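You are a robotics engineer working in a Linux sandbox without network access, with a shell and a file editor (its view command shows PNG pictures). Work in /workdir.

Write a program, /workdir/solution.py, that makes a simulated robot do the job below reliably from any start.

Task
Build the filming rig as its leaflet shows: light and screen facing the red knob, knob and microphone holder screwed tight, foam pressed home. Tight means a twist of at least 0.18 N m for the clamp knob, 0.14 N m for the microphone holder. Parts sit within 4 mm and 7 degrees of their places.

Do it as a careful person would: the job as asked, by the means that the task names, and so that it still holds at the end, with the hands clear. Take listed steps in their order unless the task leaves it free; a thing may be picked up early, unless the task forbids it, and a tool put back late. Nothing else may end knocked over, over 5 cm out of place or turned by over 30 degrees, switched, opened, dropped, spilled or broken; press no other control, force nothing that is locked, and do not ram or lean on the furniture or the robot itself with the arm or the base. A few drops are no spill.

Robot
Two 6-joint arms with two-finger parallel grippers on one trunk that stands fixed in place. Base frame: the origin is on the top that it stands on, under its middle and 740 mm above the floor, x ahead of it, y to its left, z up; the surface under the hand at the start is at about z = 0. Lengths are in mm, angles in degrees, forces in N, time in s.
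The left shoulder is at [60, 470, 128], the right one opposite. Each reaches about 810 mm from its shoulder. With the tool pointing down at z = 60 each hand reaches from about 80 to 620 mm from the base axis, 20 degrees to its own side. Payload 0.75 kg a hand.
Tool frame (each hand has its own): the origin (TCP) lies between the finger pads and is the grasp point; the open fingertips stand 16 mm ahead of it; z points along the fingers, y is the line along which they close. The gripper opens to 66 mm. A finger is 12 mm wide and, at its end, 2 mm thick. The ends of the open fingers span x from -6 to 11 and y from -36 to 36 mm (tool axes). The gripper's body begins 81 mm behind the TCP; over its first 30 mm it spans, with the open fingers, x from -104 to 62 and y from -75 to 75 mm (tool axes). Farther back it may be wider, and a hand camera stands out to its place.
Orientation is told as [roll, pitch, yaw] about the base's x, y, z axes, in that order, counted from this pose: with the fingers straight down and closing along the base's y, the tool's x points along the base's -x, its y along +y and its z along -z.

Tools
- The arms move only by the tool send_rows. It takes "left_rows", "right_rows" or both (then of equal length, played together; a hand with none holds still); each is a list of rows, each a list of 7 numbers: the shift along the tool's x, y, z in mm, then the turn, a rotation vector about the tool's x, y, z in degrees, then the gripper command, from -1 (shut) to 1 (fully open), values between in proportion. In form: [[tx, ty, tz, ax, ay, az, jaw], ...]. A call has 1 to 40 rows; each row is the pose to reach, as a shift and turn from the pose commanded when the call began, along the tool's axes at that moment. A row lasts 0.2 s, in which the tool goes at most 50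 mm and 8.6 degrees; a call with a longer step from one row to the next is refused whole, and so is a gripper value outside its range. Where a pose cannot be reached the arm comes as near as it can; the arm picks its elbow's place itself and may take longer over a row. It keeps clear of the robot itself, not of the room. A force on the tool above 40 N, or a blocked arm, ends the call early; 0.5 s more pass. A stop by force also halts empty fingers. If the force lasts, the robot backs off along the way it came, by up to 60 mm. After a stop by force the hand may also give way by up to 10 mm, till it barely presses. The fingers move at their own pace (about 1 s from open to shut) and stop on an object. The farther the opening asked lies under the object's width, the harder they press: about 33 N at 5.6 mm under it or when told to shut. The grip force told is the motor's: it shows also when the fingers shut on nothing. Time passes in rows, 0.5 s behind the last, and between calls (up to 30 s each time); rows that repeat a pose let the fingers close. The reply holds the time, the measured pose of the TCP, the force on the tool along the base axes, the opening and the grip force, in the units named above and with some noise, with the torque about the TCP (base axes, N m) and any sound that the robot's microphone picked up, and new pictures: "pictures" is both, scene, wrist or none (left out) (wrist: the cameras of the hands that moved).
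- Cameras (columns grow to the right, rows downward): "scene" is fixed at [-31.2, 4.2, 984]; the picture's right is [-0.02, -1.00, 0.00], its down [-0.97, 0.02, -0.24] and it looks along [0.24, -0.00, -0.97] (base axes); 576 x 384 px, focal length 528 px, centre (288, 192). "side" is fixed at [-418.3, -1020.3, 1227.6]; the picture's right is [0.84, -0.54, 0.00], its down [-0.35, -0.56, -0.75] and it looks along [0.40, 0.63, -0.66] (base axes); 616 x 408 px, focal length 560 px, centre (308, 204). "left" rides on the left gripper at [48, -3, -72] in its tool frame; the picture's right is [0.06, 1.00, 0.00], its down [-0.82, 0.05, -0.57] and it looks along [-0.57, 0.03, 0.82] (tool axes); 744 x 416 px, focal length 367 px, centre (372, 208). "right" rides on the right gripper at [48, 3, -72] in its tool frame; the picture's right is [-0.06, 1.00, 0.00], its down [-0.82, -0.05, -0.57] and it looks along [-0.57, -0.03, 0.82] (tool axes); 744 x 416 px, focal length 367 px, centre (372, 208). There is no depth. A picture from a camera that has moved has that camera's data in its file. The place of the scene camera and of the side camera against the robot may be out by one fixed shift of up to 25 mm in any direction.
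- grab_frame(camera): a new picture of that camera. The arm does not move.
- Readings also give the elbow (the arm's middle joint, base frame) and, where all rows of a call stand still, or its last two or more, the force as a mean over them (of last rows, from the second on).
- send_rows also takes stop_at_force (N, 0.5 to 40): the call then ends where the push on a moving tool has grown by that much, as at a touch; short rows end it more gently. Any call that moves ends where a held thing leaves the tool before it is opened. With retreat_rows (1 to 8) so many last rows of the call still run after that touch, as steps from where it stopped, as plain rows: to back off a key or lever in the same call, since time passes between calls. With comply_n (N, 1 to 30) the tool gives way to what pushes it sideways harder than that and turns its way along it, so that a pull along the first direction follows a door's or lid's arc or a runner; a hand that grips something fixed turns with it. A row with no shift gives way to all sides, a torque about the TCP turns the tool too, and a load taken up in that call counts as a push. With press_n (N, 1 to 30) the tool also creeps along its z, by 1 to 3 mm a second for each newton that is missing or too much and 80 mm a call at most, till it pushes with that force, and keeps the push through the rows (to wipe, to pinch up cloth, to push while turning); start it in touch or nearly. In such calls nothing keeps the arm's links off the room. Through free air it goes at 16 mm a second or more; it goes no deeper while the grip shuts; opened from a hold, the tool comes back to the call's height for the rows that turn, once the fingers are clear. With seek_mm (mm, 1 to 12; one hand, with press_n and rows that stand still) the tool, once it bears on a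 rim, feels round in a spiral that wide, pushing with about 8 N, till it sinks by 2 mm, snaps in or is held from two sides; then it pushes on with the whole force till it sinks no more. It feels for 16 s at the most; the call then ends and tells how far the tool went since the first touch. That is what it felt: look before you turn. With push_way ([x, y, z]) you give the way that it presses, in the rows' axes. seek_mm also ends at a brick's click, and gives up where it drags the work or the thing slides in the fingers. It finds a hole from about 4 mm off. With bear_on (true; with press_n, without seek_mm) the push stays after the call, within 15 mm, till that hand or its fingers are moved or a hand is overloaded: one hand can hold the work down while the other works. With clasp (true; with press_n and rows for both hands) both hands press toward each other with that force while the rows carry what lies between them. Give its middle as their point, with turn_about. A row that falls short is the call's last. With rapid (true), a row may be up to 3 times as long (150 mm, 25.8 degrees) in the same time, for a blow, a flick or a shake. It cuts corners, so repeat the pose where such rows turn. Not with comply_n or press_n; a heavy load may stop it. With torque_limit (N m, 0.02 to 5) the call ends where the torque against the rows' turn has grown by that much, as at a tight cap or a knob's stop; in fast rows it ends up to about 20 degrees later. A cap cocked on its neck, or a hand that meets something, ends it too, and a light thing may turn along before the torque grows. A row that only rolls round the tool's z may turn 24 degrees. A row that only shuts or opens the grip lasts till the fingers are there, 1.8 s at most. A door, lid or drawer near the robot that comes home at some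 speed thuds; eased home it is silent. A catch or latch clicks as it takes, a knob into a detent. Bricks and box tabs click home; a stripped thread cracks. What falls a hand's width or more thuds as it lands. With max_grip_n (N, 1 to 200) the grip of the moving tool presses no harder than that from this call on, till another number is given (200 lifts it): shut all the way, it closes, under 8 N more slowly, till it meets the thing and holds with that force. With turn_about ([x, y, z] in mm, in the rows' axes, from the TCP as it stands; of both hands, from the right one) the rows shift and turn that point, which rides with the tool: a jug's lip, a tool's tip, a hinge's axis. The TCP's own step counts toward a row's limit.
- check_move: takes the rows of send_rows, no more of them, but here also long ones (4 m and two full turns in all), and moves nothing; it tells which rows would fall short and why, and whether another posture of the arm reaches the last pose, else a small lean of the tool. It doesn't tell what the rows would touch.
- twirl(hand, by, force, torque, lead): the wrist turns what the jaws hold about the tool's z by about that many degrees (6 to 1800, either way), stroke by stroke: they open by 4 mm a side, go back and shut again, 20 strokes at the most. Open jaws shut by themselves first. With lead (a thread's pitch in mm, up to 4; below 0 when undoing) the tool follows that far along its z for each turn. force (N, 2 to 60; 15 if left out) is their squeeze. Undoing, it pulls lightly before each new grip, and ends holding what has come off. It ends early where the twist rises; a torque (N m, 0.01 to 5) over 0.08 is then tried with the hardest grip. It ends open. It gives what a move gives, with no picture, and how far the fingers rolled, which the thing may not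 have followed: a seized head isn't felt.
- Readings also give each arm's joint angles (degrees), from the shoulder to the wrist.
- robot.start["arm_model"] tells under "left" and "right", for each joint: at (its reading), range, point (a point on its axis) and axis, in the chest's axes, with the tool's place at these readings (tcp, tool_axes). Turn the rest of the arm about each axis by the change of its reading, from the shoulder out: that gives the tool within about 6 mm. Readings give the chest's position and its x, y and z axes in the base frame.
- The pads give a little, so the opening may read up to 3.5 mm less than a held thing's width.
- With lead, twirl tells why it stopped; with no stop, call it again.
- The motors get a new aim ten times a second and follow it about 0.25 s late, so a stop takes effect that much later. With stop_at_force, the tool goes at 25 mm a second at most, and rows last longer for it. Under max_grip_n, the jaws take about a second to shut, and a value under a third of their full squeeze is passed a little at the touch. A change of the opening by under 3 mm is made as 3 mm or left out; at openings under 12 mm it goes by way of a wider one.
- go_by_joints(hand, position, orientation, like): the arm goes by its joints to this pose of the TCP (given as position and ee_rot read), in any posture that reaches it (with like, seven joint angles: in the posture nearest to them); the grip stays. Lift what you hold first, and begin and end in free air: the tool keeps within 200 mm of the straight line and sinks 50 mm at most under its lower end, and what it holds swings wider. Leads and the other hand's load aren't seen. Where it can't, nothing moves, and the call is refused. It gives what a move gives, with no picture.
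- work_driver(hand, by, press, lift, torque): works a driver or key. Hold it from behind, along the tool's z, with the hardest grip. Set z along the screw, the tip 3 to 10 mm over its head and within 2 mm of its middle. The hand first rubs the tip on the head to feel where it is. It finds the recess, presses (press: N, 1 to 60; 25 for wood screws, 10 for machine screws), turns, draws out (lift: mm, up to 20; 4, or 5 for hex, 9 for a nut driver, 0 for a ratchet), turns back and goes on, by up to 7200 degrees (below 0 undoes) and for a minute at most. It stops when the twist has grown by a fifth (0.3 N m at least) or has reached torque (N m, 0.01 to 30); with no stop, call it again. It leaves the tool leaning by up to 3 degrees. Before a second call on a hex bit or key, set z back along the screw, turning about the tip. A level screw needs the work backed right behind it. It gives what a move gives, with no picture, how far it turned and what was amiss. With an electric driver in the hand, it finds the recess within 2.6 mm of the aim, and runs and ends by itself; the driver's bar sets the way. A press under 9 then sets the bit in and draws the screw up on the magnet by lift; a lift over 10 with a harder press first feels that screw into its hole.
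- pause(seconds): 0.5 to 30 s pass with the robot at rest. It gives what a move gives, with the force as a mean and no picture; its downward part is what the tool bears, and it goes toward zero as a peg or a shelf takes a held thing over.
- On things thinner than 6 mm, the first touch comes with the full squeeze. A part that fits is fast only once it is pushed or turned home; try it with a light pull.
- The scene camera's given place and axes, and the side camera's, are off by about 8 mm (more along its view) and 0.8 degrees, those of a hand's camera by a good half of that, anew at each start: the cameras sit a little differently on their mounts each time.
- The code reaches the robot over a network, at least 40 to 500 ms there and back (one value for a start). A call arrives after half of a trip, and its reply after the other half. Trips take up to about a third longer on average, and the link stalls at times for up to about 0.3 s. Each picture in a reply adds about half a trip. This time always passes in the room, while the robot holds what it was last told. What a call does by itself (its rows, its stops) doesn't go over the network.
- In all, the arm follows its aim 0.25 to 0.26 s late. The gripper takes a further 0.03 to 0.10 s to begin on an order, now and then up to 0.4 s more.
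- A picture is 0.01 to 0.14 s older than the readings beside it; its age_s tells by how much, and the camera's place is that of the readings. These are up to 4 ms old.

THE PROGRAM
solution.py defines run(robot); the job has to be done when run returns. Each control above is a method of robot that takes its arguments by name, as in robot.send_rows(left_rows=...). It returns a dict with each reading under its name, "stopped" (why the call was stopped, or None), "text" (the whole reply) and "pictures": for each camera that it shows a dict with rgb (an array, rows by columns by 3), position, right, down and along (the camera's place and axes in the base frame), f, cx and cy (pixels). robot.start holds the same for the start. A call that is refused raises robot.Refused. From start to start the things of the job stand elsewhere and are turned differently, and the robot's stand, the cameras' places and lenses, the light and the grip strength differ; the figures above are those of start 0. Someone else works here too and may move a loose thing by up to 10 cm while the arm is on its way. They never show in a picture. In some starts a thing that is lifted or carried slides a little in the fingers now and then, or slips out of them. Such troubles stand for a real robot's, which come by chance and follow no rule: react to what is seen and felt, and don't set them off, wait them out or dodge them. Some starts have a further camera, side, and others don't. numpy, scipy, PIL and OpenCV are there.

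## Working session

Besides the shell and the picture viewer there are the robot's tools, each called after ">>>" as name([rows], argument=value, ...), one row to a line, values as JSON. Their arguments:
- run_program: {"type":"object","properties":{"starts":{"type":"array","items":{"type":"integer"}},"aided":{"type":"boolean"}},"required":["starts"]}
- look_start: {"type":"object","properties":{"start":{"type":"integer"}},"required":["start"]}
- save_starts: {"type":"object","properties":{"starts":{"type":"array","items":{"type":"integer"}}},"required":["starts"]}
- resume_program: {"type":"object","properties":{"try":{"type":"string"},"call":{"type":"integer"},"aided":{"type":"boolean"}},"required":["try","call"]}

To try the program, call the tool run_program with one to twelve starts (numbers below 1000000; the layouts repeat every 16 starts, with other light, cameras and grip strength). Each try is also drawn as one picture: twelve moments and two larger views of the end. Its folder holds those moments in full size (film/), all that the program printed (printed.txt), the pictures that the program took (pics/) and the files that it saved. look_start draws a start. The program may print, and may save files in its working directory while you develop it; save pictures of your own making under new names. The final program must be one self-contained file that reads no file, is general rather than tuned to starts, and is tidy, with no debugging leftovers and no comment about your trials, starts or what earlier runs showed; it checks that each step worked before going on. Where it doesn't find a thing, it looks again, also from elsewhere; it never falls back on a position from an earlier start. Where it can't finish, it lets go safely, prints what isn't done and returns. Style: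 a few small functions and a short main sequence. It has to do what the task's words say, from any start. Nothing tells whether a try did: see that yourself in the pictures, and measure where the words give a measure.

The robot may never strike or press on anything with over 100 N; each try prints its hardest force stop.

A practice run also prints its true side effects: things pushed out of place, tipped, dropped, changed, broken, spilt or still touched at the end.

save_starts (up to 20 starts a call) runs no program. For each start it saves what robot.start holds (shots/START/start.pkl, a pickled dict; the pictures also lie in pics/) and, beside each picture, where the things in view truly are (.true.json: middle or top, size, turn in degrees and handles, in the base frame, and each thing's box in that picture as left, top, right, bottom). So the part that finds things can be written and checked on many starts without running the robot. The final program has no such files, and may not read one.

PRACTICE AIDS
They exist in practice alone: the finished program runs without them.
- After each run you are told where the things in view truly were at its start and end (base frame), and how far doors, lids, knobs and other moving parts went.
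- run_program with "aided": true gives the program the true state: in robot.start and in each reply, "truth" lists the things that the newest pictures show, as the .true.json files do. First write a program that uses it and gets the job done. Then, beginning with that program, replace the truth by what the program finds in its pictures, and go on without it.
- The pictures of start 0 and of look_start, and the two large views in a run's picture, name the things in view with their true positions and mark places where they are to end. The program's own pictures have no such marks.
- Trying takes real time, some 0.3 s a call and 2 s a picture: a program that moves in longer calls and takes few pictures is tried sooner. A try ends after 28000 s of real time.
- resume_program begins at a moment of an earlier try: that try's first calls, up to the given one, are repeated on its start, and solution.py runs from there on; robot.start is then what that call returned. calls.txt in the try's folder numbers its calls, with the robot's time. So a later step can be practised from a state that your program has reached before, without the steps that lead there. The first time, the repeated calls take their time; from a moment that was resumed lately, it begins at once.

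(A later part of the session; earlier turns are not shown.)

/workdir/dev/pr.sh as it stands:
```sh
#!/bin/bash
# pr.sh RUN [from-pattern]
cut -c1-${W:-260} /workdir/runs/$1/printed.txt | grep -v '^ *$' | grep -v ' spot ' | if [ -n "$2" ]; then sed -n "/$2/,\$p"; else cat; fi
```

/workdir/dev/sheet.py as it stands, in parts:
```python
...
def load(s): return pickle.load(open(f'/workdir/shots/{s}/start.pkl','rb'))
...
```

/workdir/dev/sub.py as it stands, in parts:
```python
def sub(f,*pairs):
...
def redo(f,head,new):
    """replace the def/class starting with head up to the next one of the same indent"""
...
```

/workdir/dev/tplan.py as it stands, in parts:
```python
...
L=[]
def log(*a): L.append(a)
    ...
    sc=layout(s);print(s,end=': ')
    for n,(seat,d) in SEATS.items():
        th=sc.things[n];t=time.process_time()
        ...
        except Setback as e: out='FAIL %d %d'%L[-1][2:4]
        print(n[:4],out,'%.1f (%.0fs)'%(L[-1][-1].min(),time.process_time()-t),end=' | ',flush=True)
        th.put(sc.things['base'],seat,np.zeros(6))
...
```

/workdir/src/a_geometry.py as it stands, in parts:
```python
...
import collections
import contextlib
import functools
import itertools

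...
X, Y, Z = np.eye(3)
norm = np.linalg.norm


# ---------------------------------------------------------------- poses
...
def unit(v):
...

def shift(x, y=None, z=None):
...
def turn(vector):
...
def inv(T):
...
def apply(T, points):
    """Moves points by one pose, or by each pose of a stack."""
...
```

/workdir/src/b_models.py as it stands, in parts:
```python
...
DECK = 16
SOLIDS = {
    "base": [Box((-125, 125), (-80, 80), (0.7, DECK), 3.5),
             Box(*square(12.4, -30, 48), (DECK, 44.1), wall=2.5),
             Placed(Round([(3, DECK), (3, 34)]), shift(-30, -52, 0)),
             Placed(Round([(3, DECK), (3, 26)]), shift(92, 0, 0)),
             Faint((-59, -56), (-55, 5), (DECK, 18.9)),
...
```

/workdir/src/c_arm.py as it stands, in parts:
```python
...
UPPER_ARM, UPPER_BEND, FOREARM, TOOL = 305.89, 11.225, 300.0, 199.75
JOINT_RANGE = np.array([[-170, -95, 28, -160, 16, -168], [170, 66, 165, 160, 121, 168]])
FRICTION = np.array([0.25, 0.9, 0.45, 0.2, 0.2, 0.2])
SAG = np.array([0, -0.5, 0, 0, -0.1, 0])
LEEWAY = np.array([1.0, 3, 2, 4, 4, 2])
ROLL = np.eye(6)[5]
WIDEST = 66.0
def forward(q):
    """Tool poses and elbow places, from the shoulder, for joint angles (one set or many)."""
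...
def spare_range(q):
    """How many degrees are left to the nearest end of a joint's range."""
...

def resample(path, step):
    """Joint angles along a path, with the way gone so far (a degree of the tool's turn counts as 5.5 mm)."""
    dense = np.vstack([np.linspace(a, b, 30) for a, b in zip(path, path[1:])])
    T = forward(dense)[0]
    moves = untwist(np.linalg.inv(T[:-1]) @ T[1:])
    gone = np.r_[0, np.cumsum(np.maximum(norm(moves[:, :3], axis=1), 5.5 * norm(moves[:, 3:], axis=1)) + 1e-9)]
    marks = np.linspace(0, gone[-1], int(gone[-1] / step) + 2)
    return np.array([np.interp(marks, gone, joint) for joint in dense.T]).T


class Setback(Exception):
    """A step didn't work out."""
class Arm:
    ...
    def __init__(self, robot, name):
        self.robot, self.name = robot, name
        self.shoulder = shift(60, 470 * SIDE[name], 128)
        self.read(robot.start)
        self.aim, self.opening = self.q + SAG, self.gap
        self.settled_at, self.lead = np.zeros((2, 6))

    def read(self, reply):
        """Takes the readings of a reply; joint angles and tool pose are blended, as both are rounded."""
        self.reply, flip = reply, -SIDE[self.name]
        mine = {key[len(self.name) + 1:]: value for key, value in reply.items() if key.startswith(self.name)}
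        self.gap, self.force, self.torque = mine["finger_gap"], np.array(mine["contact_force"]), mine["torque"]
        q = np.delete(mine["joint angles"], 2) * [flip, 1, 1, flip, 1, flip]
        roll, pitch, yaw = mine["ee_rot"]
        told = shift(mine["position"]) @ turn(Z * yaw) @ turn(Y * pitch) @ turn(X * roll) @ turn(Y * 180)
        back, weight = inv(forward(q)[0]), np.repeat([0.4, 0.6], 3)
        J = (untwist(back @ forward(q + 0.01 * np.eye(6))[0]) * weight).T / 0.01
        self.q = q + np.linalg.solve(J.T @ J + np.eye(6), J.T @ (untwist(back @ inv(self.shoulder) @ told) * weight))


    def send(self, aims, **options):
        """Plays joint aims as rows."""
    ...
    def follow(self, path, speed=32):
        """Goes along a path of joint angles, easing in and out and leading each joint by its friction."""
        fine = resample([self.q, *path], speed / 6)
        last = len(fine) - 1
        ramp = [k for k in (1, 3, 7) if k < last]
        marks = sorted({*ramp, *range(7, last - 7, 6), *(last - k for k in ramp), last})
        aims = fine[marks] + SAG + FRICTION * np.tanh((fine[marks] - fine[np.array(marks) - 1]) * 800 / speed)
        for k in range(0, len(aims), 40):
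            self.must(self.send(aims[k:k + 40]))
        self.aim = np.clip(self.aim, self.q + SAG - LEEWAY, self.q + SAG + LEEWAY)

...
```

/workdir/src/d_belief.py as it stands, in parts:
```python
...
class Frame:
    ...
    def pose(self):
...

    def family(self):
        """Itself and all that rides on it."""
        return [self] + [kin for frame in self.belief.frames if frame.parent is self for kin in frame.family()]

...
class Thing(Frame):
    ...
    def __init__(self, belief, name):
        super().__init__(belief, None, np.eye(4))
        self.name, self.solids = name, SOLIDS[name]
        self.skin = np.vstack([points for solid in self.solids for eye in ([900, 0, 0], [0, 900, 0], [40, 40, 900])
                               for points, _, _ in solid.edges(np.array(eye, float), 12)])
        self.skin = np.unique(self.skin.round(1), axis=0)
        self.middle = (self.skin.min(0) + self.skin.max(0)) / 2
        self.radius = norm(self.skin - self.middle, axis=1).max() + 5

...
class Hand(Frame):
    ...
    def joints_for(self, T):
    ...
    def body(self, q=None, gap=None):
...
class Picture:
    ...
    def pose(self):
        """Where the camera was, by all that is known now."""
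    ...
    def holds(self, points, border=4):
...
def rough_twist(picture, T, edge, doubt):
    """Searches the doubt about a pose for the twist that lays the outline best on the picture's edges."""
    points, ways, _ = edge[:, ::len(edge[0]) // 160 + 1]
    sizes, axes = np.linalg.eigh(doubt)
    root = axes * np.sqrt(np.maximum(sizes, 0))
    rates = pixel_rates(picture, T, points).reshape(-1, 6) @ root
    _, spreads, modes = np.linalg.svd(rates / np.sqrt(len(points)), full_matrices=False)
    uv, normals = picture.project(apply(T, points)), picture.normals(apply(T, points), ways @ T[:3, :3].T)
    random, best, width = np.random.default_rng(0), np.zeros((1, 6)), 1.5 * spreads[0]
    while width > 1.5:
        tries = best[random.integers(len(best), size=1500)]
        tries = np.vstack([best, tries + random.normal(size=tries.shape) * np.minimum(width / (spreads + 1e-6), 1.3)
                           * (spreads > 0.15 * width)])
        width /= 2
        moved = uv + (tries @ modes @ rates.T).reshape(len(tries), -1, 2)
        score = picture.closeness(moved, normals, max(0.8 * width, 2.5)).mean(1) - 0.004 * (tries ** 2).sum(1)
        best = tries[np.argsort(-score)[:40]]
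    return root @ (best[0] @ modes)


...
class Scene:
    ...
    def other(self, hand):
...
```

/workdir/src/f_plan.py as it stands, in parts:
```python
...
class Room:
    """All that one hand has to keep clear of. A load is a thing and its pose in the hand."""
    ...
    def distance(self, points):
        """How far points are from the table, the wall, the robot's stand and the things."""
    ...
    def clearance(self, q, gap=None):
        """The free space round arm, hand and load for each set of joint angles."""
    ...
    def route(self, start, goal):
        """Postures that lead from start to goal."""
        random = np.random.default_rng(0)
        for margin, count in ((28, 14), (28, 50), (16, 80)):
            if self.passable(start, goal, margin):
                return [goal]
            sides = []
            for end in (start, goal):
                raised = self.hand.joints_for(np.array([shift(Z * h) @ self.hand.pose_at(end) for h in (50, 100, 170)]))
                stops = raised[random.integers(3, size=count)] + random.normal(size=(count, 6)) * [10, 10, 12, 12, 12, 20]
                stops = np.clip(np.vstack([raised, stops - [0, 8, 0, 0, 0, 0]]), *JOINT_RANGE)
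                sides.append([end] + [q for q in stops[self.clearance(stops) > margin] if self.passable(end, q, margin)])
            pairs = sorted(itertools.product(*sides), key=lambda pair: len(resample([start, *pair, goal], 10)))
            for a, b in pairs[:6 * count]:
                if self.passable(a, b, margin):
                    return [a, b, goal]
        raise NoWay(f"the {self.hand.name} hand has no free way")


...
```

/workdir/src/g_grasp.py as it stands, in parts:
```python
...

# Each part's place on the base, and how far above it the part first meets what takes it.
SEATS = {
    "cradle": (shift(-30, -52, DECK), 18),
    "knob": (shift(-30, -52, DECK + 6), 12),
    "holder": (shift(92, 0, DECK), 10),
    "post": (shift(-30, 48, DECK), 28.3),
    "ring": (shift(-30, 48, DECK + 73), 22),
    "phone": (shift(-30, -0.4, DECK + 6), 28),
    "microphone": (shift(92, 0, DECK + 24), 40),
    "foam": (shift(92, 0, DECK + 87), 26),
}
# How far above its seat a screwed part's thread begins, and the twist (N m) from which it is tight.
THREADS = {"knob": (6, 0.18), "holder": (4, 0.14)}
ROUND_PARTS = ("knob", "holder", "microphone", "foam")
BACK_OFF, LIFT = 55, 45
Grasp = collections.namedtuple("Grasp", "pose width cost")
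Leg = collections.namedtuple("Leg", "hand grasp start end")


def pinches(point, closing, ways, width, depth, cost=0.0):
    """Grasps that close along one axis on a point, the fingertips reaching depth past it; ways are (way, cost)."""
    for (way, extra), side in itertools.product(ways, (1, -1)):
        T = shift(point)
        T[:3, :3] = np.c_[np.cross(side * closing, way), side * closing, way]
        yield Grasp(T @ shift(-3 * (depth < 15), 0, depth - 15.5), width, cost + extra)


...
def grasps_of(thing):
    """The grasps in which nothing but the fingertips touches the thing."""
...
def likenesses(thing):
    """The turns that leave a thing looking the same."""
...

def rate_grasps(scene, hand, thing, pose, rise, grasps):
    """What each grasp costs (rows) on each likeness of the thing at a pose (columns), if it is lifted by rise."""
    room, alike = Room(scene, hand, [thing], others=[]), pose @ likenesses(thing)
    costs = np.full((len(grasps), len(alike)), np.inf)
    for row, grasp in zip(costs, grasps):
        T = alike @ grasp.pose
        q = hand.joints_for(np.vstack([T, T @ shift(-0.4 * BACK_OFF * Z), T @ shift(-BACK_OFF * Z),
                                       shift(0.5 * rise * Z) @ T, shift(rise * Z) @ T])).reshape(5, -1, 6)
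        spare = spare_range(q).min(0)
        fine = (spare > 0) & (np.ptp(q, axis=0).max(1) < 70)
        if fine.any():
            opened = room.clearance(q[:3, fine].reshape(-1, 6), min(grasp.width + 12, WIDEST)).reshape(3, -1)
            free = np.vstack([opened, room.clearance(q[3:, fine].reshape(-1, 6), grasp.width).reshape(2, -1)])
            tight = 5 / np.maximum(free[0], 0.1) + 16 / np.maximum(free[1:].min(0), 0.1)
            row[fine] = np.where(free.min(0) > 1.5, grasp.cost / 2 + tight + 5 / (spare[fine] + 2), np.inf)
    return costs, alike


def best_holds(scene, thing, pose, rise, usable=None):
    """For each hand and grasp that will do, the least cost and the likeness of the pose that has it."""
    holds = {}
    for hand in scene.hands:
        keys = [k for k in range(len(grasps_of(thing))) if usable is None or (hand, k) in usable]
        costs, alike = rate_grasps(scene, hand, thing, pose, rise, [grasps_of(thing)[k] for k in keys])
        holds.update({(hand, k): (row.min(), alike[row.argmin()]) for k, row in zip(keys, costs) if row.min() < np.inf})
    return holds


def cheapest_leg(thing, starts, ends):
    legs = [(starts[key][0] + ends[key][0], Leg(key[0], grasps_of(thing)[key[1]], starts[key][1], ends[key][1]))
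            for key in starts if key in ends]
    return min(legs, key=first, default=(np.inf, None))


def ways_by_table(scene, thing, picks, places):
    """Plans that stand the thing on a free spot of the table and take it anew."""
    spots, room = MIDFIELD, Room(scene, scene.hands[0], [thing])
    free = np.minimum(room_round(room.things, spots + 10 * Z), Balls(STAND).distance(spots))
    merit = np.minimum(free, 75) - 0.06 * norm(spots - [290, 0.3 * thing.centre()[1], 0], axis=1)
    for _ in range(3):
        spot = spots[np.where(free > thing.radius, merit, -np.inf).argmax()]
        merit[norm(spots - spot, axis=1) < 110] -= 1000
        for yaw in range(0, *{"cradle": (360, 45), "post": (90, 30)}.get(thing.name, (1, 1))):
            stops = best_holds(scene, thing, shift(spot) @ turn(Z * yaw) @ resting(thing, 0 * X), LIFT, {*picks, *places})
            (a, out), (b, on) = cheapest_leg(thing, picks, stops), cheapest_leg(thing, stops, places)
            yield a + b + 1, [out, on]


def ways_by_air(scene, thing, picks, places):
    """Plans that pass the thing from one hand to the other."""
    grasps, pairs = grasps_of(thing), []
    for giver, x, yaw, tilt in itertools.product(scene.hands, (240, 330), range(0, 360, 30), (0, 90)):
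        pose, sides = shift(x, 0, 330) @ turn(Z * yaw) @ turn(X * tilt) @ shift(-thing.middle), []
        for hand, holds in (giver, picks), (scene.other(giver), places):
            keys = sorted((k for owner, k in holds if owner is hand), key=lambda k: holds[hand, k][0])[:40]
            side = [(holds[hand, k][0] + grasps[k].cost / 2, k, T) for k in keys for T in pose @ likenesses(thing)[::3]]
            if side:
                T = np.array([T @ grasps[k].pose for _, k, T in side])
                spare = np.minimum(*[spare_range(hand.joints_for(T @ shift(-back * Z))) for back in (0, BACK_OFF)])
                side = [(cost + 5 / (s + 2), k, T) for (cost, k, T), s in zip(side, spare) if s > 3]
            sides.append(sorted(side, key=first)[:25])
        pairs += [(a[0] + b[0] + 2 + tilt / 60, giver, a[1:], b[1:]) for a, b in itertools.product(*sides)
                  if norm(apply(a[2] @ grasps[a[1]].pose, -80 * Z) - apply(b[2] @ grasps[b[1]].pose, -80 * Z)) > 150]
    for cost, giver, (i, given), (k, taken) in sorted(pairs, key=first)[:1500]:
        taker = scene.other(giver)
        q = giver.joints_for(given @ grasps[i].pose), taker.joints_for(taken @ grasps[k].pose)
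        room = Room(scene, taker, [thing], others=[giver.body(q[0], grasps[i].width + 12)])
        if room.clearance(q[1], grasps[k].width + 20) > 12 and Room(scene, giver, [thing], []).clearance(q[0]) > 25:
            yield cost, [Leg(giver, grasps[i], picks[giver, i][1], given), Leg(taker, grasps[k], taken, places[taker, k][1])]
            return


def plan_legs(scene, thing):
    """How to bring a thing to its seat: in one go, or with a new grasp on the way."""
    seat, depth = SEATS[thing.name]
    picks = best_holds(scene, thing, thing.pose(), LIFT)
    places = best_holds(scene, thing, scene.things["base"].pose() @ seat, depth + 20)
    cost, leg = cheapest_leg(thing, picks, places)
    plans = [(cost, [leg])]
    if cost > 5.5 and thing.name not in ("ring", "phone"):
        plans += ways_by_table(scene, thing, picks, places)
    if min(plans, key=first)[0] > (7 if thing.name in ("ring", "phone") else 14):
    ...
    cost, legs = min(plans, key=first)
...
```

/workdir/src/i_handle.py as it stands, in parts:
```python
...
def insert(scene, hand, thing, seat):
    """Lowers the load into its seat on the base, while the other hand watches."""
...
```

```bash
cd /workdir && dev/pr.sh 021_start0 | head -24; cat > /tmp/q.py <<'E'
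exec(open('/workdir/dev/off.py').read())
for s in (0,):
  D=pickle.load(open(f'runs/021_start{s}/lag.pkl','rb'))
  rows=[]
  for n,q,rec in D[:45]:
    lag=[forward(r[0])[0][:3,3]-forward(q)[0][:3,3] for r in rec]
    rows.append((norm(lag[0]),n[0],q[1:3].round(),q-rec[0][0],rec[0][1],norm(rec[0][2]).round(1),np.array([l[2] for l in lag]).round(1)))
  for r in sorted(rows,key=first): print('%.1f'%r[0],*r[1:])
E
python /tmp/q.py
```

```text
t: 16.5
left_position: [295.3, 273.3, 262.2]
left_ee_rot: [-0.6, 14.2, 160.9]
left_contact_force: [5.4, -7.3, 3.8]
left_torque: [-0.12, -0.15, -0.04]
left_finger_gap: 66.1
left_grip_force: 0.0
left_joint angles: [44.2, -18.1, 0.0, 103.5, -6.7, 81.9, -154.7]
left_elbow: [33.8, 496.0, 432.1]
right_position: [287.1, -492.0, 320.8]
right_ee_rot: [-0.4, -0.4, 89.8]
right_contact_force: [5.4, 0.5, 5.5]
right_torque: [-0.07, 0.18, -0.06]
right_finger_gap: 66.1
right_grip_force: 0.0
right_joint angles: [-5.9, -22.3, 0.0, 94.4, 0.4, 107.5, -95.6]
right_elbow: [2.0, -464.0, 427.9]
chest position: [0.0, -0.1, 128.0]
chest axes: [[1.0, 0.0, 0.0], [0.0, 1.0, 0.0], [0.0, 0.0, 1.0]]
t: 24.6
left_position: [222.6, 27.3, 264.6]
left_ee_rot: [-0.4, -18.2, -85.6]
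left_contact_force: [-4.3, 9.4, -4.5]
left_torque: [0.21, -0.02, -0.01]
0.4 l [16. 60.] [ 0.14 -0.    0.09 -0.27 -0.13  0.01] [-0.04 -1.95 -1.58 -0.28 -0.19 -0.02] 5.4 [ 0.1 -1.2 -1.3]
0.9 l [-14.  95.] [ 0.2  -0.15  0.24 -0.54 -0.01 -0.07] [-0.03 -1.14 -1.57 -0.36 -0.67  0.02] 3.7 [-0.4 -0.9 -0.9]
1.1 l [22. 53.] [-0.12 -0.07  0.    0.21 -0.14 -0.19] [ 0.34 -1.54 -1.5   0.39 -0.54  0.01] 5.0 [-1.  -1.8 -1.8]
1.2 l [12. 61.] [ 0.15  0.03  0.08 -0.68 -0.15  0.21] [-0.07 -1.24 -1.17 -0.36 -0.16 -0.03] 4.6 [-0.5 -0.8 -0.8]
1.3 l [-1. 89.] [ 0.14  0.07 -0.23  0.16  0.39  0.03] [-0.33 -1.6  -1.24 -0.49 -0.27 -0.01] 3.2 [-0.3 -0.7 -0.7]
1.8 l [ 9. 73.] [ 0.27  0.1  -0.04 -0.09 -0.01  0.2 ] [-0.53 -1.08 -1.47  0.12 -0.43 -0.03] 5.0 [ 0.6 -0.2 -0.2]
1.8 l [-5. 86.] [ 0.29  0.11 -0.04 -0.03 -0.1  -0.04] [-0.28 -0.68 -0.33 -0.23  0.42  0.01] 2.7 [0.5 0.  0. ]
1.8 l [-5. 96.] [-0.23  0.    0.26  0.05  0.06 -0.4 ] [ 0.19 -1.32 -1.24  0.66 -0.23  0.01] 3.6 [ 1.3 -0.  -0. ]
1.9 l [26. 49.] [ 0.11 -0.31  0.34  0.   -0.02 -0.37] [-0.24 -2.15 -1.68 -0.07 -0.65  0.04] 4.0 [-0.8 -1.2 -1.2]
2.3 l [-11.  86.] [ 0.4   0.13 -0.4  -0.19  0.15  0.12] [-0.46 -0.12  1.01 -0.2   0.61  0.  ] 4.6 [-1.5 -2.2 -2.2]
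2.5 l [-18. 102.] [-0.27  0.11  0.2   0.1  -0.43 -0.14] [ 0.23 -1.4  -1.66  0.35 -0.29  0.  ] 4.5 [1.3 0.9 0.9]
3.1 l [-12.  95.] [0.38 0.2  0.07 0.   0.29 0.33] [-0.31 -1.22 -1.25  0.04 -0.35 -0.02] 3.2 [1.8 0.6 0.6]
3.6 l [-26. 100.] [ 0.33  0.19 -0.58  0.13 -0.01 -0.29] [-0.17  0.53  2.02 -0.13  0.86  0.02] 6.3 [-2.5 -2.6 -2.5]
4.4 l [-24. 100.] [ 0.19  0.29 -0.97 -0.03  0.32  0.05] [ 0.64  0.07  2.21 -0.05  1.22  0.04] 7.9 [-4.1 -4.  -4. ]
4.5 l [ 1. 75.] [-0.17  0.2  -0.95 -0.11 -0.1  -0.18] [ 0.57  0.45  2.85 -0.12  1.84  0.  ] 11.1 [-3.  -3.5 -3.5]
4.8 l [-10.  87.] [ 0.14  0.21 -0.82  0.51  0.35  0.06] [ 0.44  0.77  2.83 -0.61  1.47 -0.01] 9.6 [-4.  -4.2 -4.2]
5.1 l [ 7. 73.] [ 0.4  -0.11 -0.8  -0.35 -0.4   0.34] [ 0.82  0.56  3.2  -0.1   2.27 -0.04] 12.1 [-4.1 -4.4 -4.4]
5.5 l [24. 48.] [-0.16 -0.33 -0.61  0.19  0.07 -0.06] [ 0.    0.75  2.3  -0.    1.81  0.01] 10.5 [-5.4 -5.4 -5.4]
5.8 l [-7. 93.] [ 0.1   0.12 -0.92  0.01 -0.37  0.17] [-1.1   0.31  2.69  0.44  1.81  0.02] 9.4 [-4.  -4.5 -4.5]
6.0 l [ 5. 78.] [-0.23  0.07 -1.06  0.16  0.24  0.26] [-0.59  1.39  3.85  0.23  2.19  0.  ] 12.5 [-5.6 -5.9 -5.9]
6.7 l [-22.  99.] [ 0.23 -1.2   0.18 -0.13  0.31  0.39] [ 0.51 -0.05 -2.36 -0.42 -1.66 -0.01] 8.2 [-4.4 -4.5 -4.6]
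7.4 l [-14.  99.] [ 0.28  0.06 -0.98 -0.05 -0.33 -0.16] [-0.76  0.59  3.02  0.41  1.9  -0.  ] 9.2 [-5.9 -4.5 -4.5]
7.9 l [-29. 113.] [ 0.23 -0.38 -0.88 -0.01  0.16 -0.27] [-0.46  0.66  1.88  0.    0.79 -0.  ] 5.1 [-7.8 -8.  -8. ]
9.4 l [-20. 103.] [ 0.24 -1.4  -0.18 -0.2   0.63 -0.22] [-0.7  -0.15 -3.01 -0.2  -2.11  0.02] 9.8 [-7.9 -8.  -8. ]
9.6 l [-2. 85.] [ 0.27 -1.49 -0.05 -0.02 -0.21  0.01] [-0.7  -0.08 -2.73 -0.01 -1.68 -0.  ] 10.8 [-8.9 -9.2 -9.2]
10.0 l [10. 70.] [ 0.17 -0.52 -0.75 -0.22 -0.52  0.05] [-0.38  0.9   3.3   0.09  2.43  0.02] 11.3 [-9.7 -9.  -9. ]
10.3 l [23. 50.] [ 0.22 -0.5  -0.87  0.27  0.06  0.14] [ 0.73  1.35  2.8  -0.29  2.13  0.01] 11.1 [-9.9 -8.7 -8.7]
10.5 l [-20. 106.] [ 0.08 -1.55 -0.15  0.22  0.28 -0.35] [-0.76  0.64 -1.45  0.14 -1.59  0.02] 6.8 [-9.2 -9.3 -9.3]
10.7 l [ 5. 77.] [-0.21 -1.23 -0.7   0.11 -0.39 -0.31] [-0.04  1.05  2.01  0.13  0.96  0.06] 6.1 [-10.6 -10.4 -10.4]
10.8 l [-5. 89.] [ 0.15 -1.59  0.06 -0.08  0.5   0.22] [ 0.92  0.21 -2.47 -0.58 -2.    0.01] 10.2 [-8.6 -9.2 -9.2]
12.7 l [ 3. 80.] [-0.18 -2.22  0.33  0.05 -0.14  0.06] [-0.21  0.16 -2.88  0.29 -1.99 -0.07] 12.3 [-11.4 -11.6 -11.6]
12.9 l [ 3. 74.] [-0.24 -2.11  0.31 -0.09 -0.37 -0.06] [-1.14  0.39 -2.66  0.27 -2.14 -0.08] 12.9 [-11.5 -12.  -12. ]
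13.3 l [-7. 85.] [-0.1  -1.85  0.05  0.1  -0.24  0.58] [-0.43 -0.07 -3.14  0.33 -2.16  0.04] 12.2 [-12.3 -12.2 -12.2]
13.4 l [ 6. 80.] [ 0.29 -2.03  0.03 -0.    0.05 -0.09] [-1.    0.08 -2.51  0.42 -1.68 -0.  ] 11.3 [-12.  -12.2 -12.2]
13.7 l [-7. 92.] [-0.18 -1.94  0.05  0.19  0.39 -0.3 ] [-0.5  -0.13 -3.11 -0.04 -2.35  0.03] 10.6 [-12.3 -12.7 -12.7]
14.5 l [-15.  96.] [ 0.47 -1.73 -0.92 -0.23  0.29 -0.15] [ 0.    1.54  1.41 -0.21 -0.21  0.02] 5.3 [-13.9 -13.4 -13.4]
15.5 l [-2. 74.] [-0.2  -2.12 -0.39  0.24 -0.36 -0.26] [ 0.18  1.33 -0.15  0.03 -0.77  0.  ] 4.9 [-14.8 -14.8 -14.8]
15.9 l [21. 56.] [ 0.28 -1.22 -1.27  0.25  0.09 -0.41] [ 0.2   1.95  2.36 -0.46  1.12 -0.  ] 7.8 [-15.6 -13.2 -13.2]
16.7 l [ 8. 78.] [-0.16 -1.82  0.06 -0.38  0.24  0.2 ] [ 0.33 -0.34 -2.82 -0.13 -2.14  0.  ] 10.3 [-15.5 -16.8 -16.8]
19.8 l [14. 68.] [ 0.12 -2.53  0.34  0.44  0.24 -0.32] [-0.98 -0.41 -3.36  0.13 -2.8  -0.01] 13.6 [-18.2 -18.3 -18.3]
21.0 l [29. 41.] [ 0.2  -2.1  -0.65  0.27 -0.39 -0.41] [-0.15  2.52  2.19 -0.25  0.89  0.04] 6.9 [-20.7 -20.6 -20.6]
21.8 l [17. 57.] [ 0.25 -2.55  0.15  0.2  -0.23 -0.23] [-0.19 -0.83 -4.21  0.07 -3.4   0.02] 18.6 [-20.6 -20.5 -20.5]
23.4 l [11. 71.] [ 0.21 -2.4  -0.15  0.26 -0.1   0.39] [-1.12  0.27 -3.17  0.24 -2.72 -0.03] 14.8 [-22.4 -22.3 -22.3]
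23.9 l [23. 51.] [ 0.25 -2.69 -0.6  -0.22 -0.36 -0.33] [ 0.29  2.51  1.32 -0.02 -0.26 -0.01] 5.3 [-23.6 -21.4 -21.4]
25.1 l [24. 47.] [-0.24 -1.95 -0.78  0.51  0.34 -0.35] [ 0.54  0.88  0.2   0.06 -0.35 -0.02] 2.6 [-24.4 -24.5 -24.5]
```

```bash
cd /workdir && cat > /tmp/q.py <<'E'
exec(open('/workdir/dev/off.py').read())
im=np.full((900,1500,3),255,np.uint8)
for s in (0,5):
  D=pickle.load(open(f'runs/021_start{s}/lag.pkl','rb'))
  for n,q,rec in D:
    T,el=forward(q);r=np.array([np.cos(np.radians(q[0])),np.sin(np.radians(q[0])),0])
    com=T[:3,3]-120*T[:3,2]
    g2=com@r;g3=(com-el)@r
    ax4=unit(T[:3,3]-TOOL*T[:3,2]-el);ax5=unit(np.cross(ax4,T[:3,2]))
    g=[g2,g2,g3,300+400*np.cross(T[:3,2],-Z)@ax4,300+400*np.cross(T[:3,2],-Z)@ax5,q[5]+300]
    col={(0,'left'):(255,0,0),(0,'right'):(0,160,0),(5,'left'):(0,0,255),(5,'right'):(0,0,0)}[s,n]
    for j in range(6):
        ox,oy=j%3*500,j//3*450
        cv2.circle(im,(int(ox+g[j]*0.8),int(oy+110-(q-rec[1][0])[j]*100)),3,col,-1)
for j in range(6):
    ox,oy=j%3*500,j//3*450
    for v in range(-3,2): cv2.line(im,(ox,oy+110-v*100),(ox+490,oy+110-v*100),(200,200,200) if v else (90,90,90));cv2.putText(im,str(v),(ox,oy+120-v*100),0,0.4,0)
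    for v in range(100,600,100): cv2.line(im,(ox+int(v*.8),oy),(ox+int(v*.8),oy+420),(220,220,220));cv2.putText(im,str(v),(ox+int(v*.8),oy+430),0,0.4,0)
cv2.imwrite('view/a.png',im)
E
python /tmp/q.py
```

```text
(no output)
```

View /workdir/view/a.png

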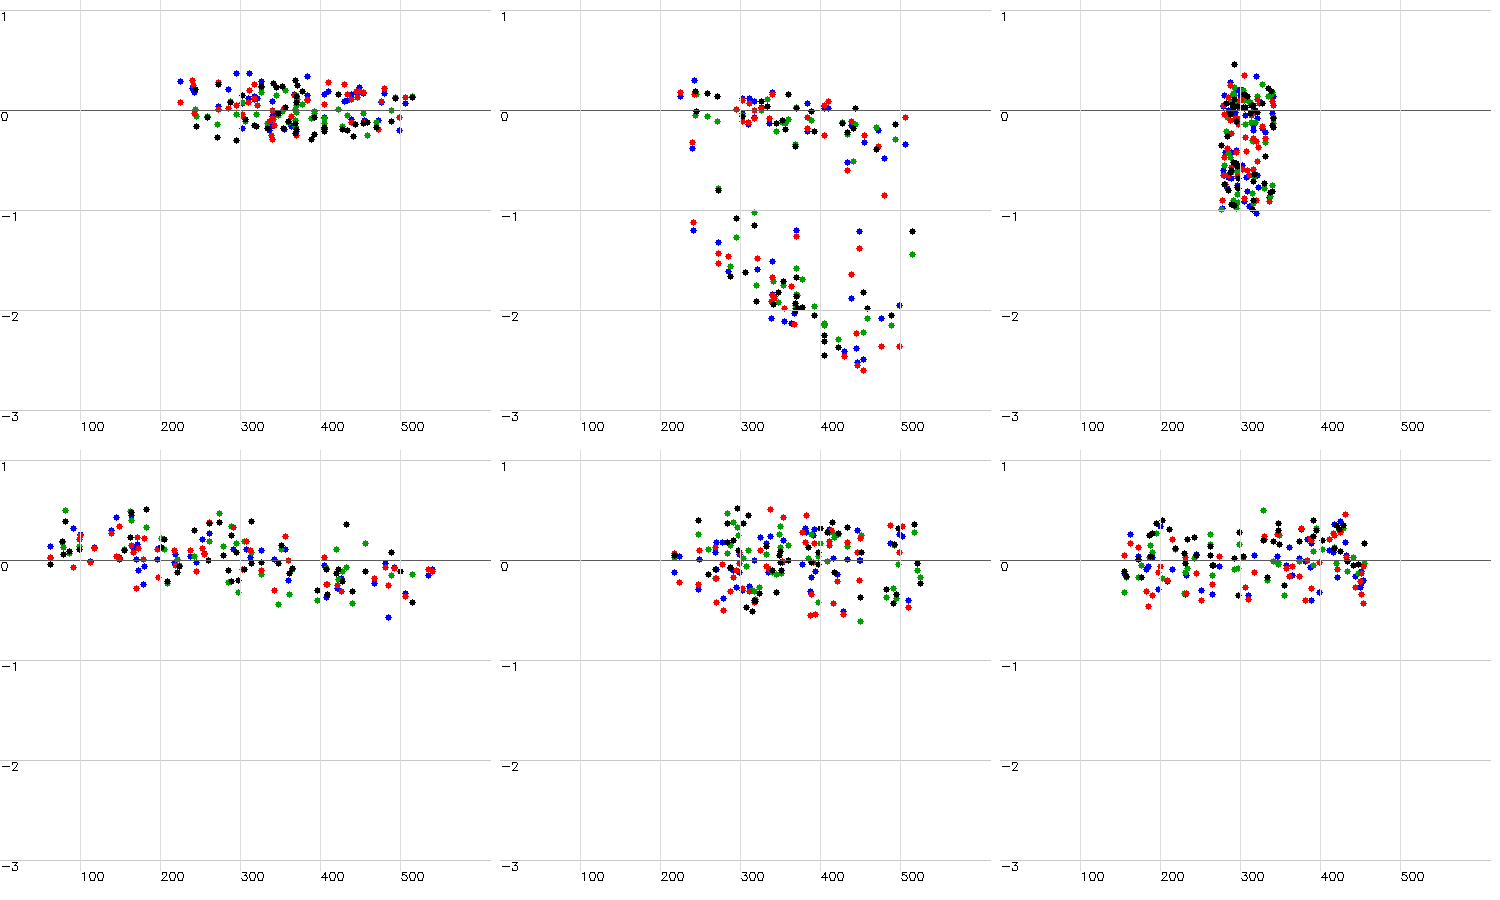

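```bash
cd /workdir
cat > /tmp/ed.py <<'E'
import sys;sys.path.insert(0,'/workdir/dev')
from sub import *
sub('a','norm = np.linalg.norm\n','norm = np.linalg.norm\nrandom = np.random.default_rng(0)\n','import contextlib\n','import contextlib\nimport dataclasses\n')
sub('c','''FRICTION = np.array([0.25, 0.9, 0.45, 0.2, 0.2, 0.2])
SAG = np.array([0, -0.5, 0, 0, -0.1, 0])
LEEWAY = np.array([1.0, 3, 2, 4, 4, 2])
''','''SAG = np.array([[0, 0.22, -0.33, 0, 0, 0], [0, -0.0033, 0, 0, 0, 0]])
FRICTION = np.array([[0.17, 0.22, 0.45, 0.18, 0.22, 0.2], [0, 0.0019, 0, 0, 0, 0]])
''','def resample(','''def lead(q, ways):
    """How far the aims have to be ahead of joints that move these ways (-1 to 1); it grows with the arm's reach."""
    T = forward(q)[0]
    reach = norm(T[..., :2, 3] - 120 * T[..., :2, 2], axis=-1, keepdims=True)
    return SAG[0] + SAG[1] * reach + (FRICTION[0] + FRICTION[1] * reach) * ways


def resample(''','''self.q + SAG, self.gap
        self.settled_at, self.lead = np.zeros((2, 6))''','''self.q + lead(self.q, 0.6), self.gap
        self.settled_at, self.trim = np.zeros((2, 6))''','''weight))


    def send''','''weight))

    def send''',
'''aims = fine[marks] + SAG + FRICTION * np.tanh((fine[marks] - fine[np.array(marks) - 1]) * 800 / speed)''',
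'''aims = fine[marks] + lead(fine[marks], np.tanh((fine[marks] - fine[np.array(marks) - 1]) * 800 / speed))''',
'''np.clip(self.aim, self.q + SAG - LEEWAY, self.q + SAG + LEEWAY)''','''np.clip(self.aim, self.q + lead(self.q, -1) - 1.5, self.q + lead(self.q, 1) + 1.5)''',
'''self.gap, self.force, self.torque = mine["finger_gap"], np.array(mine["contact_force"]), mine["torque"]''',
'''self.gap, self.squeeze = mine["finger_gap"], mine["grip_force"]
        self.force, self.torque = np.array(mine["contact_force"]), np.array(mine["torque"])''')
sub('d','random, best, width = np.random.default_rng(0), np.zeros((1, 6)), 1.5 * spreads[0]','best, width = np.zeros((1, 6)), 1.5 * spreads[0]',
'''        self.name, self.solids = name, SOLIDS[name]
''','''        self.name, self.solids, self.fast = name, SOLIDS[name], False
''','''    def family(self):''','''    def family(self):''')
sub('f','''        random = np.random.default_rng(0)
''','')
sub('g','''# Each part's place on the base, and how far above it the part first meets what takes it.
SEATS = {
    "cradle": (shift(-30, -52, DECK), 18),
    "knob": (shift(-30, -52, DECK + 6), 12),
    "holder": (shift(92, 0, DECK), 10),
    "post": (shift(-30, 48, DECK), 28.3),
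    "ring": (shift(-30, 48, DECK + 73), 22),
    "phone": (shift(-30, -0.4, DECK + 6), 28),
    "microphone": (shift(92, 0, DECK + 24), 40),
    "foam": (shift(92, 0, DECK + 87), 26),
}
# How far above its seat a screwed part's thread begins, and the twist (N m) from which it is tight.
THREADS = {"knob": (6, 0.18), "holder": (4, 0.14)}
''','''# A part's place on the base, what takes it, and how far above that place it first meets it and comes to rest unfastened.
Seat = collections.namedtuple("Seat", "pose host entry rest")
SEATS = {
    "cradle": Seat(shift(-30, -52, DECK), "base", 18, 0),
    "knob": Seat(shift(-30, -52, DECK + 6), "base", 12, 6),
    "holder": Seat(shift(92, 0, DECK), "base", 10, 4),
    "post": Seat(shift(-30, 48, DECK), "base", 28.3, 0),
    "ring": Seat(shift(-30, 48, DECK + 73), "post", 22, 0),
    "phone": Seat(shift(-30, -0.4, DECK + 6), "cradle", 28, 0),
    "microphone": Seat(shift(92, 0, DECK + 40), "holder", 24, 0),
    "foam": Seat(shift(92, 0, DECK + 103), "microphone", 26, 14),
}
TIGHT = {"knob": 0.18, "holder": 0.14}
''','''Grasp = collections.namedtuple("Grasp", "pose width cost")
Leg = collections.namedtuple("Leg", "hand grasp start end")
''','''Leg = collections.namedtuple("Leg", "hand grasp start end")


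@dataclasses.dataclass(eq=False)
class Grasp:
    """The tool's pose on a thing, the width between the fingers, and how unwelcome that hold is."""
    pose: np.ndarray
    width: float
    cost: float
''')
redo('g','def rate_grasps(','''
def rate_grasp(room, grasp, poses, rise):
    """What a grasp costs on a thing at each of some poses, if the thing is to go straight up or down by rise."""
    T = poses @ grasp.pose
    q = room.hand.joints_for(np.vstack([T, T @ shift(-0.4 * BACK_OFF * Z), T @ shift(-BACK_OFF * Z),
                                        shift(0.5 * rise * Z) @ T, shift(rise * Z) @ T])).reshape(5, -1, 6)
    spare, costs = spare_range(q).min(0), np.full(len(poses), np.inf)
    fine = (spare > 0) & (np.ptp(q, axis=0).max(1) < 70)
    if fine.any():
        opened = room.clearance(q[:3, fine].reshape(-1, 6), min(grasp.width + 12, WIDEST)).reshape(3, -1)
        free = np.vstack([opened, room.clearance(q[3:, fine].reshape(-1, 6), grasp.width).reshape(2, -1)])
        tight = 5 / np.maximum(free[0], 0.1) + 16 / np.maximum(free[1:].min(0), 0.1)
        costs[fine] = np.where(free.min(0) > 1.5, grasp.cost / 2 + tight + 5 / (spare[fine] + 2), np.inf)
    return costs
''')
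redo('g','def best_holds(','''
def best_holds(scene, thing, pose, rise, choices):
    """For each choice of hand and grasp that will do, the least cost and the likeness of the pose that has it."""
    rooms, alike = {hand: Room(scene, hand, [thing], others=[]) for hand in scene.hands}, pose @ likenesses(thing)
    costs = {(hand, grasp): rate_grasp(rooms[hand], grasp, alike, rise) for hand, grasp in choices}
    return {choice: (row.min(), alike[row.argmin()]) for choice, row in costs.items() if row.min() < np.inf}
''')
redo('g','def cheapest_leg(','''
def cheapest_leg(starts, ends):
    legs = [(starts[key][0] + ends[key][0], Leg(*key, starts[key][1], ends[key][1])) for key in starts if key in ends]
    return min(legs, key=first, default=(np.inf, None))
''')
sub('g','cheapest_leg(thing, picks, stops), cheapest_leg(thing, stops, places)','cheapest_leg(picks, stops), cheapest_leg(stops, places)','LIFT, {*picks, *places})','LIFT, picks | places)')
redo('g','def ways_by_air(','''
def holds_in_air(hand, holds, poses):
    """The cheapest ways for a hand to hold a thing at one of some poses: cost, grasp and pose."""
    grasps = sorted((grasp for owner, grasp in holds if owner is hand), key=lambda grasp: holds[hand, grasp][0])[:40]
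    ways = [(holds[hand, grasp][0] + grasp.cost / 2, grasp, pose) for grasp in grasps for pose in poses]
    if not ways:
        return []
    T = np.array([pose @ grasp.pose for _, grasp, pose in ways])
    spare = np.minimum(*[spare_range(hand.joints_for(T @ shift(-back * Z))) for back in (0, BACK_OFF)])
    return sorted(((cost + 5 / (s + 2), *way) for (cost, *way), s in zip(ways, spare) if s > 3), key=first)[:25]


def ways_by_air(scene, thing, picks, places):
    """Plans that pass the thing from one hand to the other."""
    pairs = []
    for giver, x, yaw, tilt in itertools.product(scene.hands, (240, 330), range(0, 360, 30), (0, 90)):
        poses = shift(x, 0, 330) @ turn(Z * yaw) @ turn(X * tilt) @ shift(-thing.middle) @ likenesses(thing)[::3]
        sides = holds_in_air(giver, picks, poses), holds_in_air(scene.other(giver), places, poses)
        pairs += [(a[0] + b[0] + 2 + tilt / 60, giver, a[1:], b[1:]) for a, b in itertools.product(*sides)
                  if norm(apply(a[2] @ a[1].pose, -80 * Z) - apply(b[2] @ b[1].pose, -80 * Z)) > 150]
    for cost, giver, (old, given), (new, taken) in sorted(pairs, key=first)[:1500]:
        taker = scene.other(giver)
        q = giver.joints_for(given @ old.pose), taker.joints_for(taken @ new.pose)
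        room = Room(scene, taker, [thing], others=[giver.body(q[0], old.width + 12)])
        if (room.clearance(q[1], new.width + 20) > 12 and Room(scene, giver, [thing], []).clearance(q[0]) > 25
                and room.distance(apply(given, thing.skin)).min() > 25):
            yield cost, [Leg(giver, old, picks[giver, old][1], given), Leg(taker, new, taken, places[taker, new][1])]
            return
''')
redo('g','def plan_legs(','''
def present_hold(thing):
    """The hold in which a hand has a thing just now, in the form that best_holds gives."""
    return {(thing.parent, Grasp(inv(thing.local), thing.parent.arm.gap, 0)): (0, thing.pose())}


def plan_legs(scene, thing):
    """How to bring a thing to its seat: in one go, or with a new grasp on the way."""
    seat, choices = SEATS[thing.name], dict.fromkeys(itertools.product(scene.hands, grasps_of(thing)))
    picks = present_hold(thing) if thing.parent in scene.hands else best_holds(scene, thing, thing.pose(), LIFT, choices)
    places = best_holds(scene, thing, scene.things["base"].pose() @ seat.pose, seat.entry + 20, choices | picks)
    cost, leg = cheapest_leg(picks, places)
    plans = [(cost, [leg])]
    if cost > 5.5 and thing.name not in ("ring", "phone"):
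        plans += ways_by_table(scene, thing, picks, places)
    if min(plans, key=first)[0] > (7 if thing.name in ("ring", "phone") else 14):
        plans += ways_by_air(scene, thing, picks, places)
    cost, legs = min(plans, key=first)
    log("plan", thing.name, len(picks), len(places), np.array([p[0] for p in plans]).round(1)[:8], cost)  # DEV
    if cost == np.inf:
        raise Setback(f"no hand can bring the {thing.name} to its place")
    return legs
''')
sub('dev/tplan.py','for n,(seat,d) in','for n,(seat,*d) in',"L[-1][-1].min()","L[-1][-1]")
E
python /tmp/ed.py && (python dev/tplan.py 0 > /tmp/p0.txt & python dev/tplan.py 1 > /tmp/p1.txt; wait; sort -n /tmp/p0.txt /tmp/p1.txt | sed 's/ ([0-4]s)//g')
```

```text
0: crad r0 2.6 | knob r0 3.0 | hold r59 2.9 | post r29 1.6 | ring l90@-6R 2.4 | phon l29@64 7.3 | micr l14 1.5 | foam r0 2.3 | 
1: crad r0 2.6 | knob r0 3.0 | hold r50 3.0 | post l14 1.3 | ring l39@-1 1.5 | phon l75@-50 4.9 | micr r45 2.0 | foam r0 2.4 | 
2: crad l14 5.1 | knob r0 2.9 | hold r59 2.9 | post l0 1.1 | ring l19@0 1.5 | phon l45@0r45@64 8.3 | micr l45 2.1 | foam r0 2.4 | 
3: crad r0 2.4 | knob r14 3.1 | hold l59 2.9 | post l29 1.6 | ring l59@-27r90@0R 6.1 | phon l29@0r75@-50 7.9 | micr l14 1.4 | foam r59 5.6 | 
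4: crad r0 2.7 | knob r14 3.2 | hold r59 2.9 | post l14 1.5 | ring l90@-3R 1.8 | phon l45@0r59@52 7.6 | micr l14 1.4 | foam r0 2.4 | 
5: crad r0 2.4 | knob r14 3.1 | hold r59 3.4 | post l0 1.1 | ring l19@-5 1.4 | phon l45@0r59@52 7.9 | micr r29 2.7 | foam r0 2.4 | 
6: crad l0 2.7 | knob r0 3.0 | hold r39 2.9 | post l14 1.3 | ring l39@-1 1.5 | phon l75@-50 5.5 | micr r59 3.0 | foam r0 2.4 | 
7: crad r0 2.5 | knob r14 3.1 | hold r59 2.9 | post l14 1.5 | ring l90@3R 1.9 | phon l45@0r45@48 9.1 | micr l0 1.4 | foam r0 2.3 | 
8: crad r0 2.4 | knob r0 2.9 | hold r39 3.1 | post l0 1.1 | ring l39@18 3.1 | phon l45@0r29@64 9.6 | micr l29 1.9 | foam r0 2.4 | 
9: crad r0 2.7 | knob r14 3.1 | hold r59 2.9 | post l14 1.5 | ring l39@-6 1.7 | phon l75@-50 4.7 | micr l45 2.1 | foam r0 2.3 | 
10: crad r0 2.4 | knob r14 3.0 | hold r39 2.9 | post l14 1.5 | ring l39@-6 1.7 | phon l59@-28 6.1 | micr l0r14 3.6 | foam r0 2.3 | 
11: crad r0 2.4 | knob r0 2.9 | hold r70 3.4 | post l0 1.3 | ring l59@4r39@-41 5.8 | phon l45@0r75@-50 7.2 | micr l45 2.0 | foam r0 2.4 | 
12: crad r0 2.4 | knob r0 3.0 | hold r39 3.0 | post l0 1.1 | ring l19@-39 4.3 | phon l45@64 6.6 | micr l14 1.4 | foam r45 3.4 | 
13: crad r0 2.4 | knob r0 2.9 | hold r70 3.3 | post l14 1.4 | ring l19@38 3.2 | phon l45@4r59@-64 7.6 | micr l14 1.4 | foam r0 3.1 | 
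14: crad r0 2.4 | knob r0 2.9 | hold l80 3.8 | post l0 1.1 | ring l59@7 2.3 | phon l45@64 5.3 | micr l45 2.6 | foam r14 2.9 | 
15: crad r0 2.4 | knob r14 3.0 | hold r39 3.1 | post l14 1.6 | ring l90@-3R 2.1 | phon l29@64 7.3 | micr l14 1.4 | foam r0 2.4 | 
```

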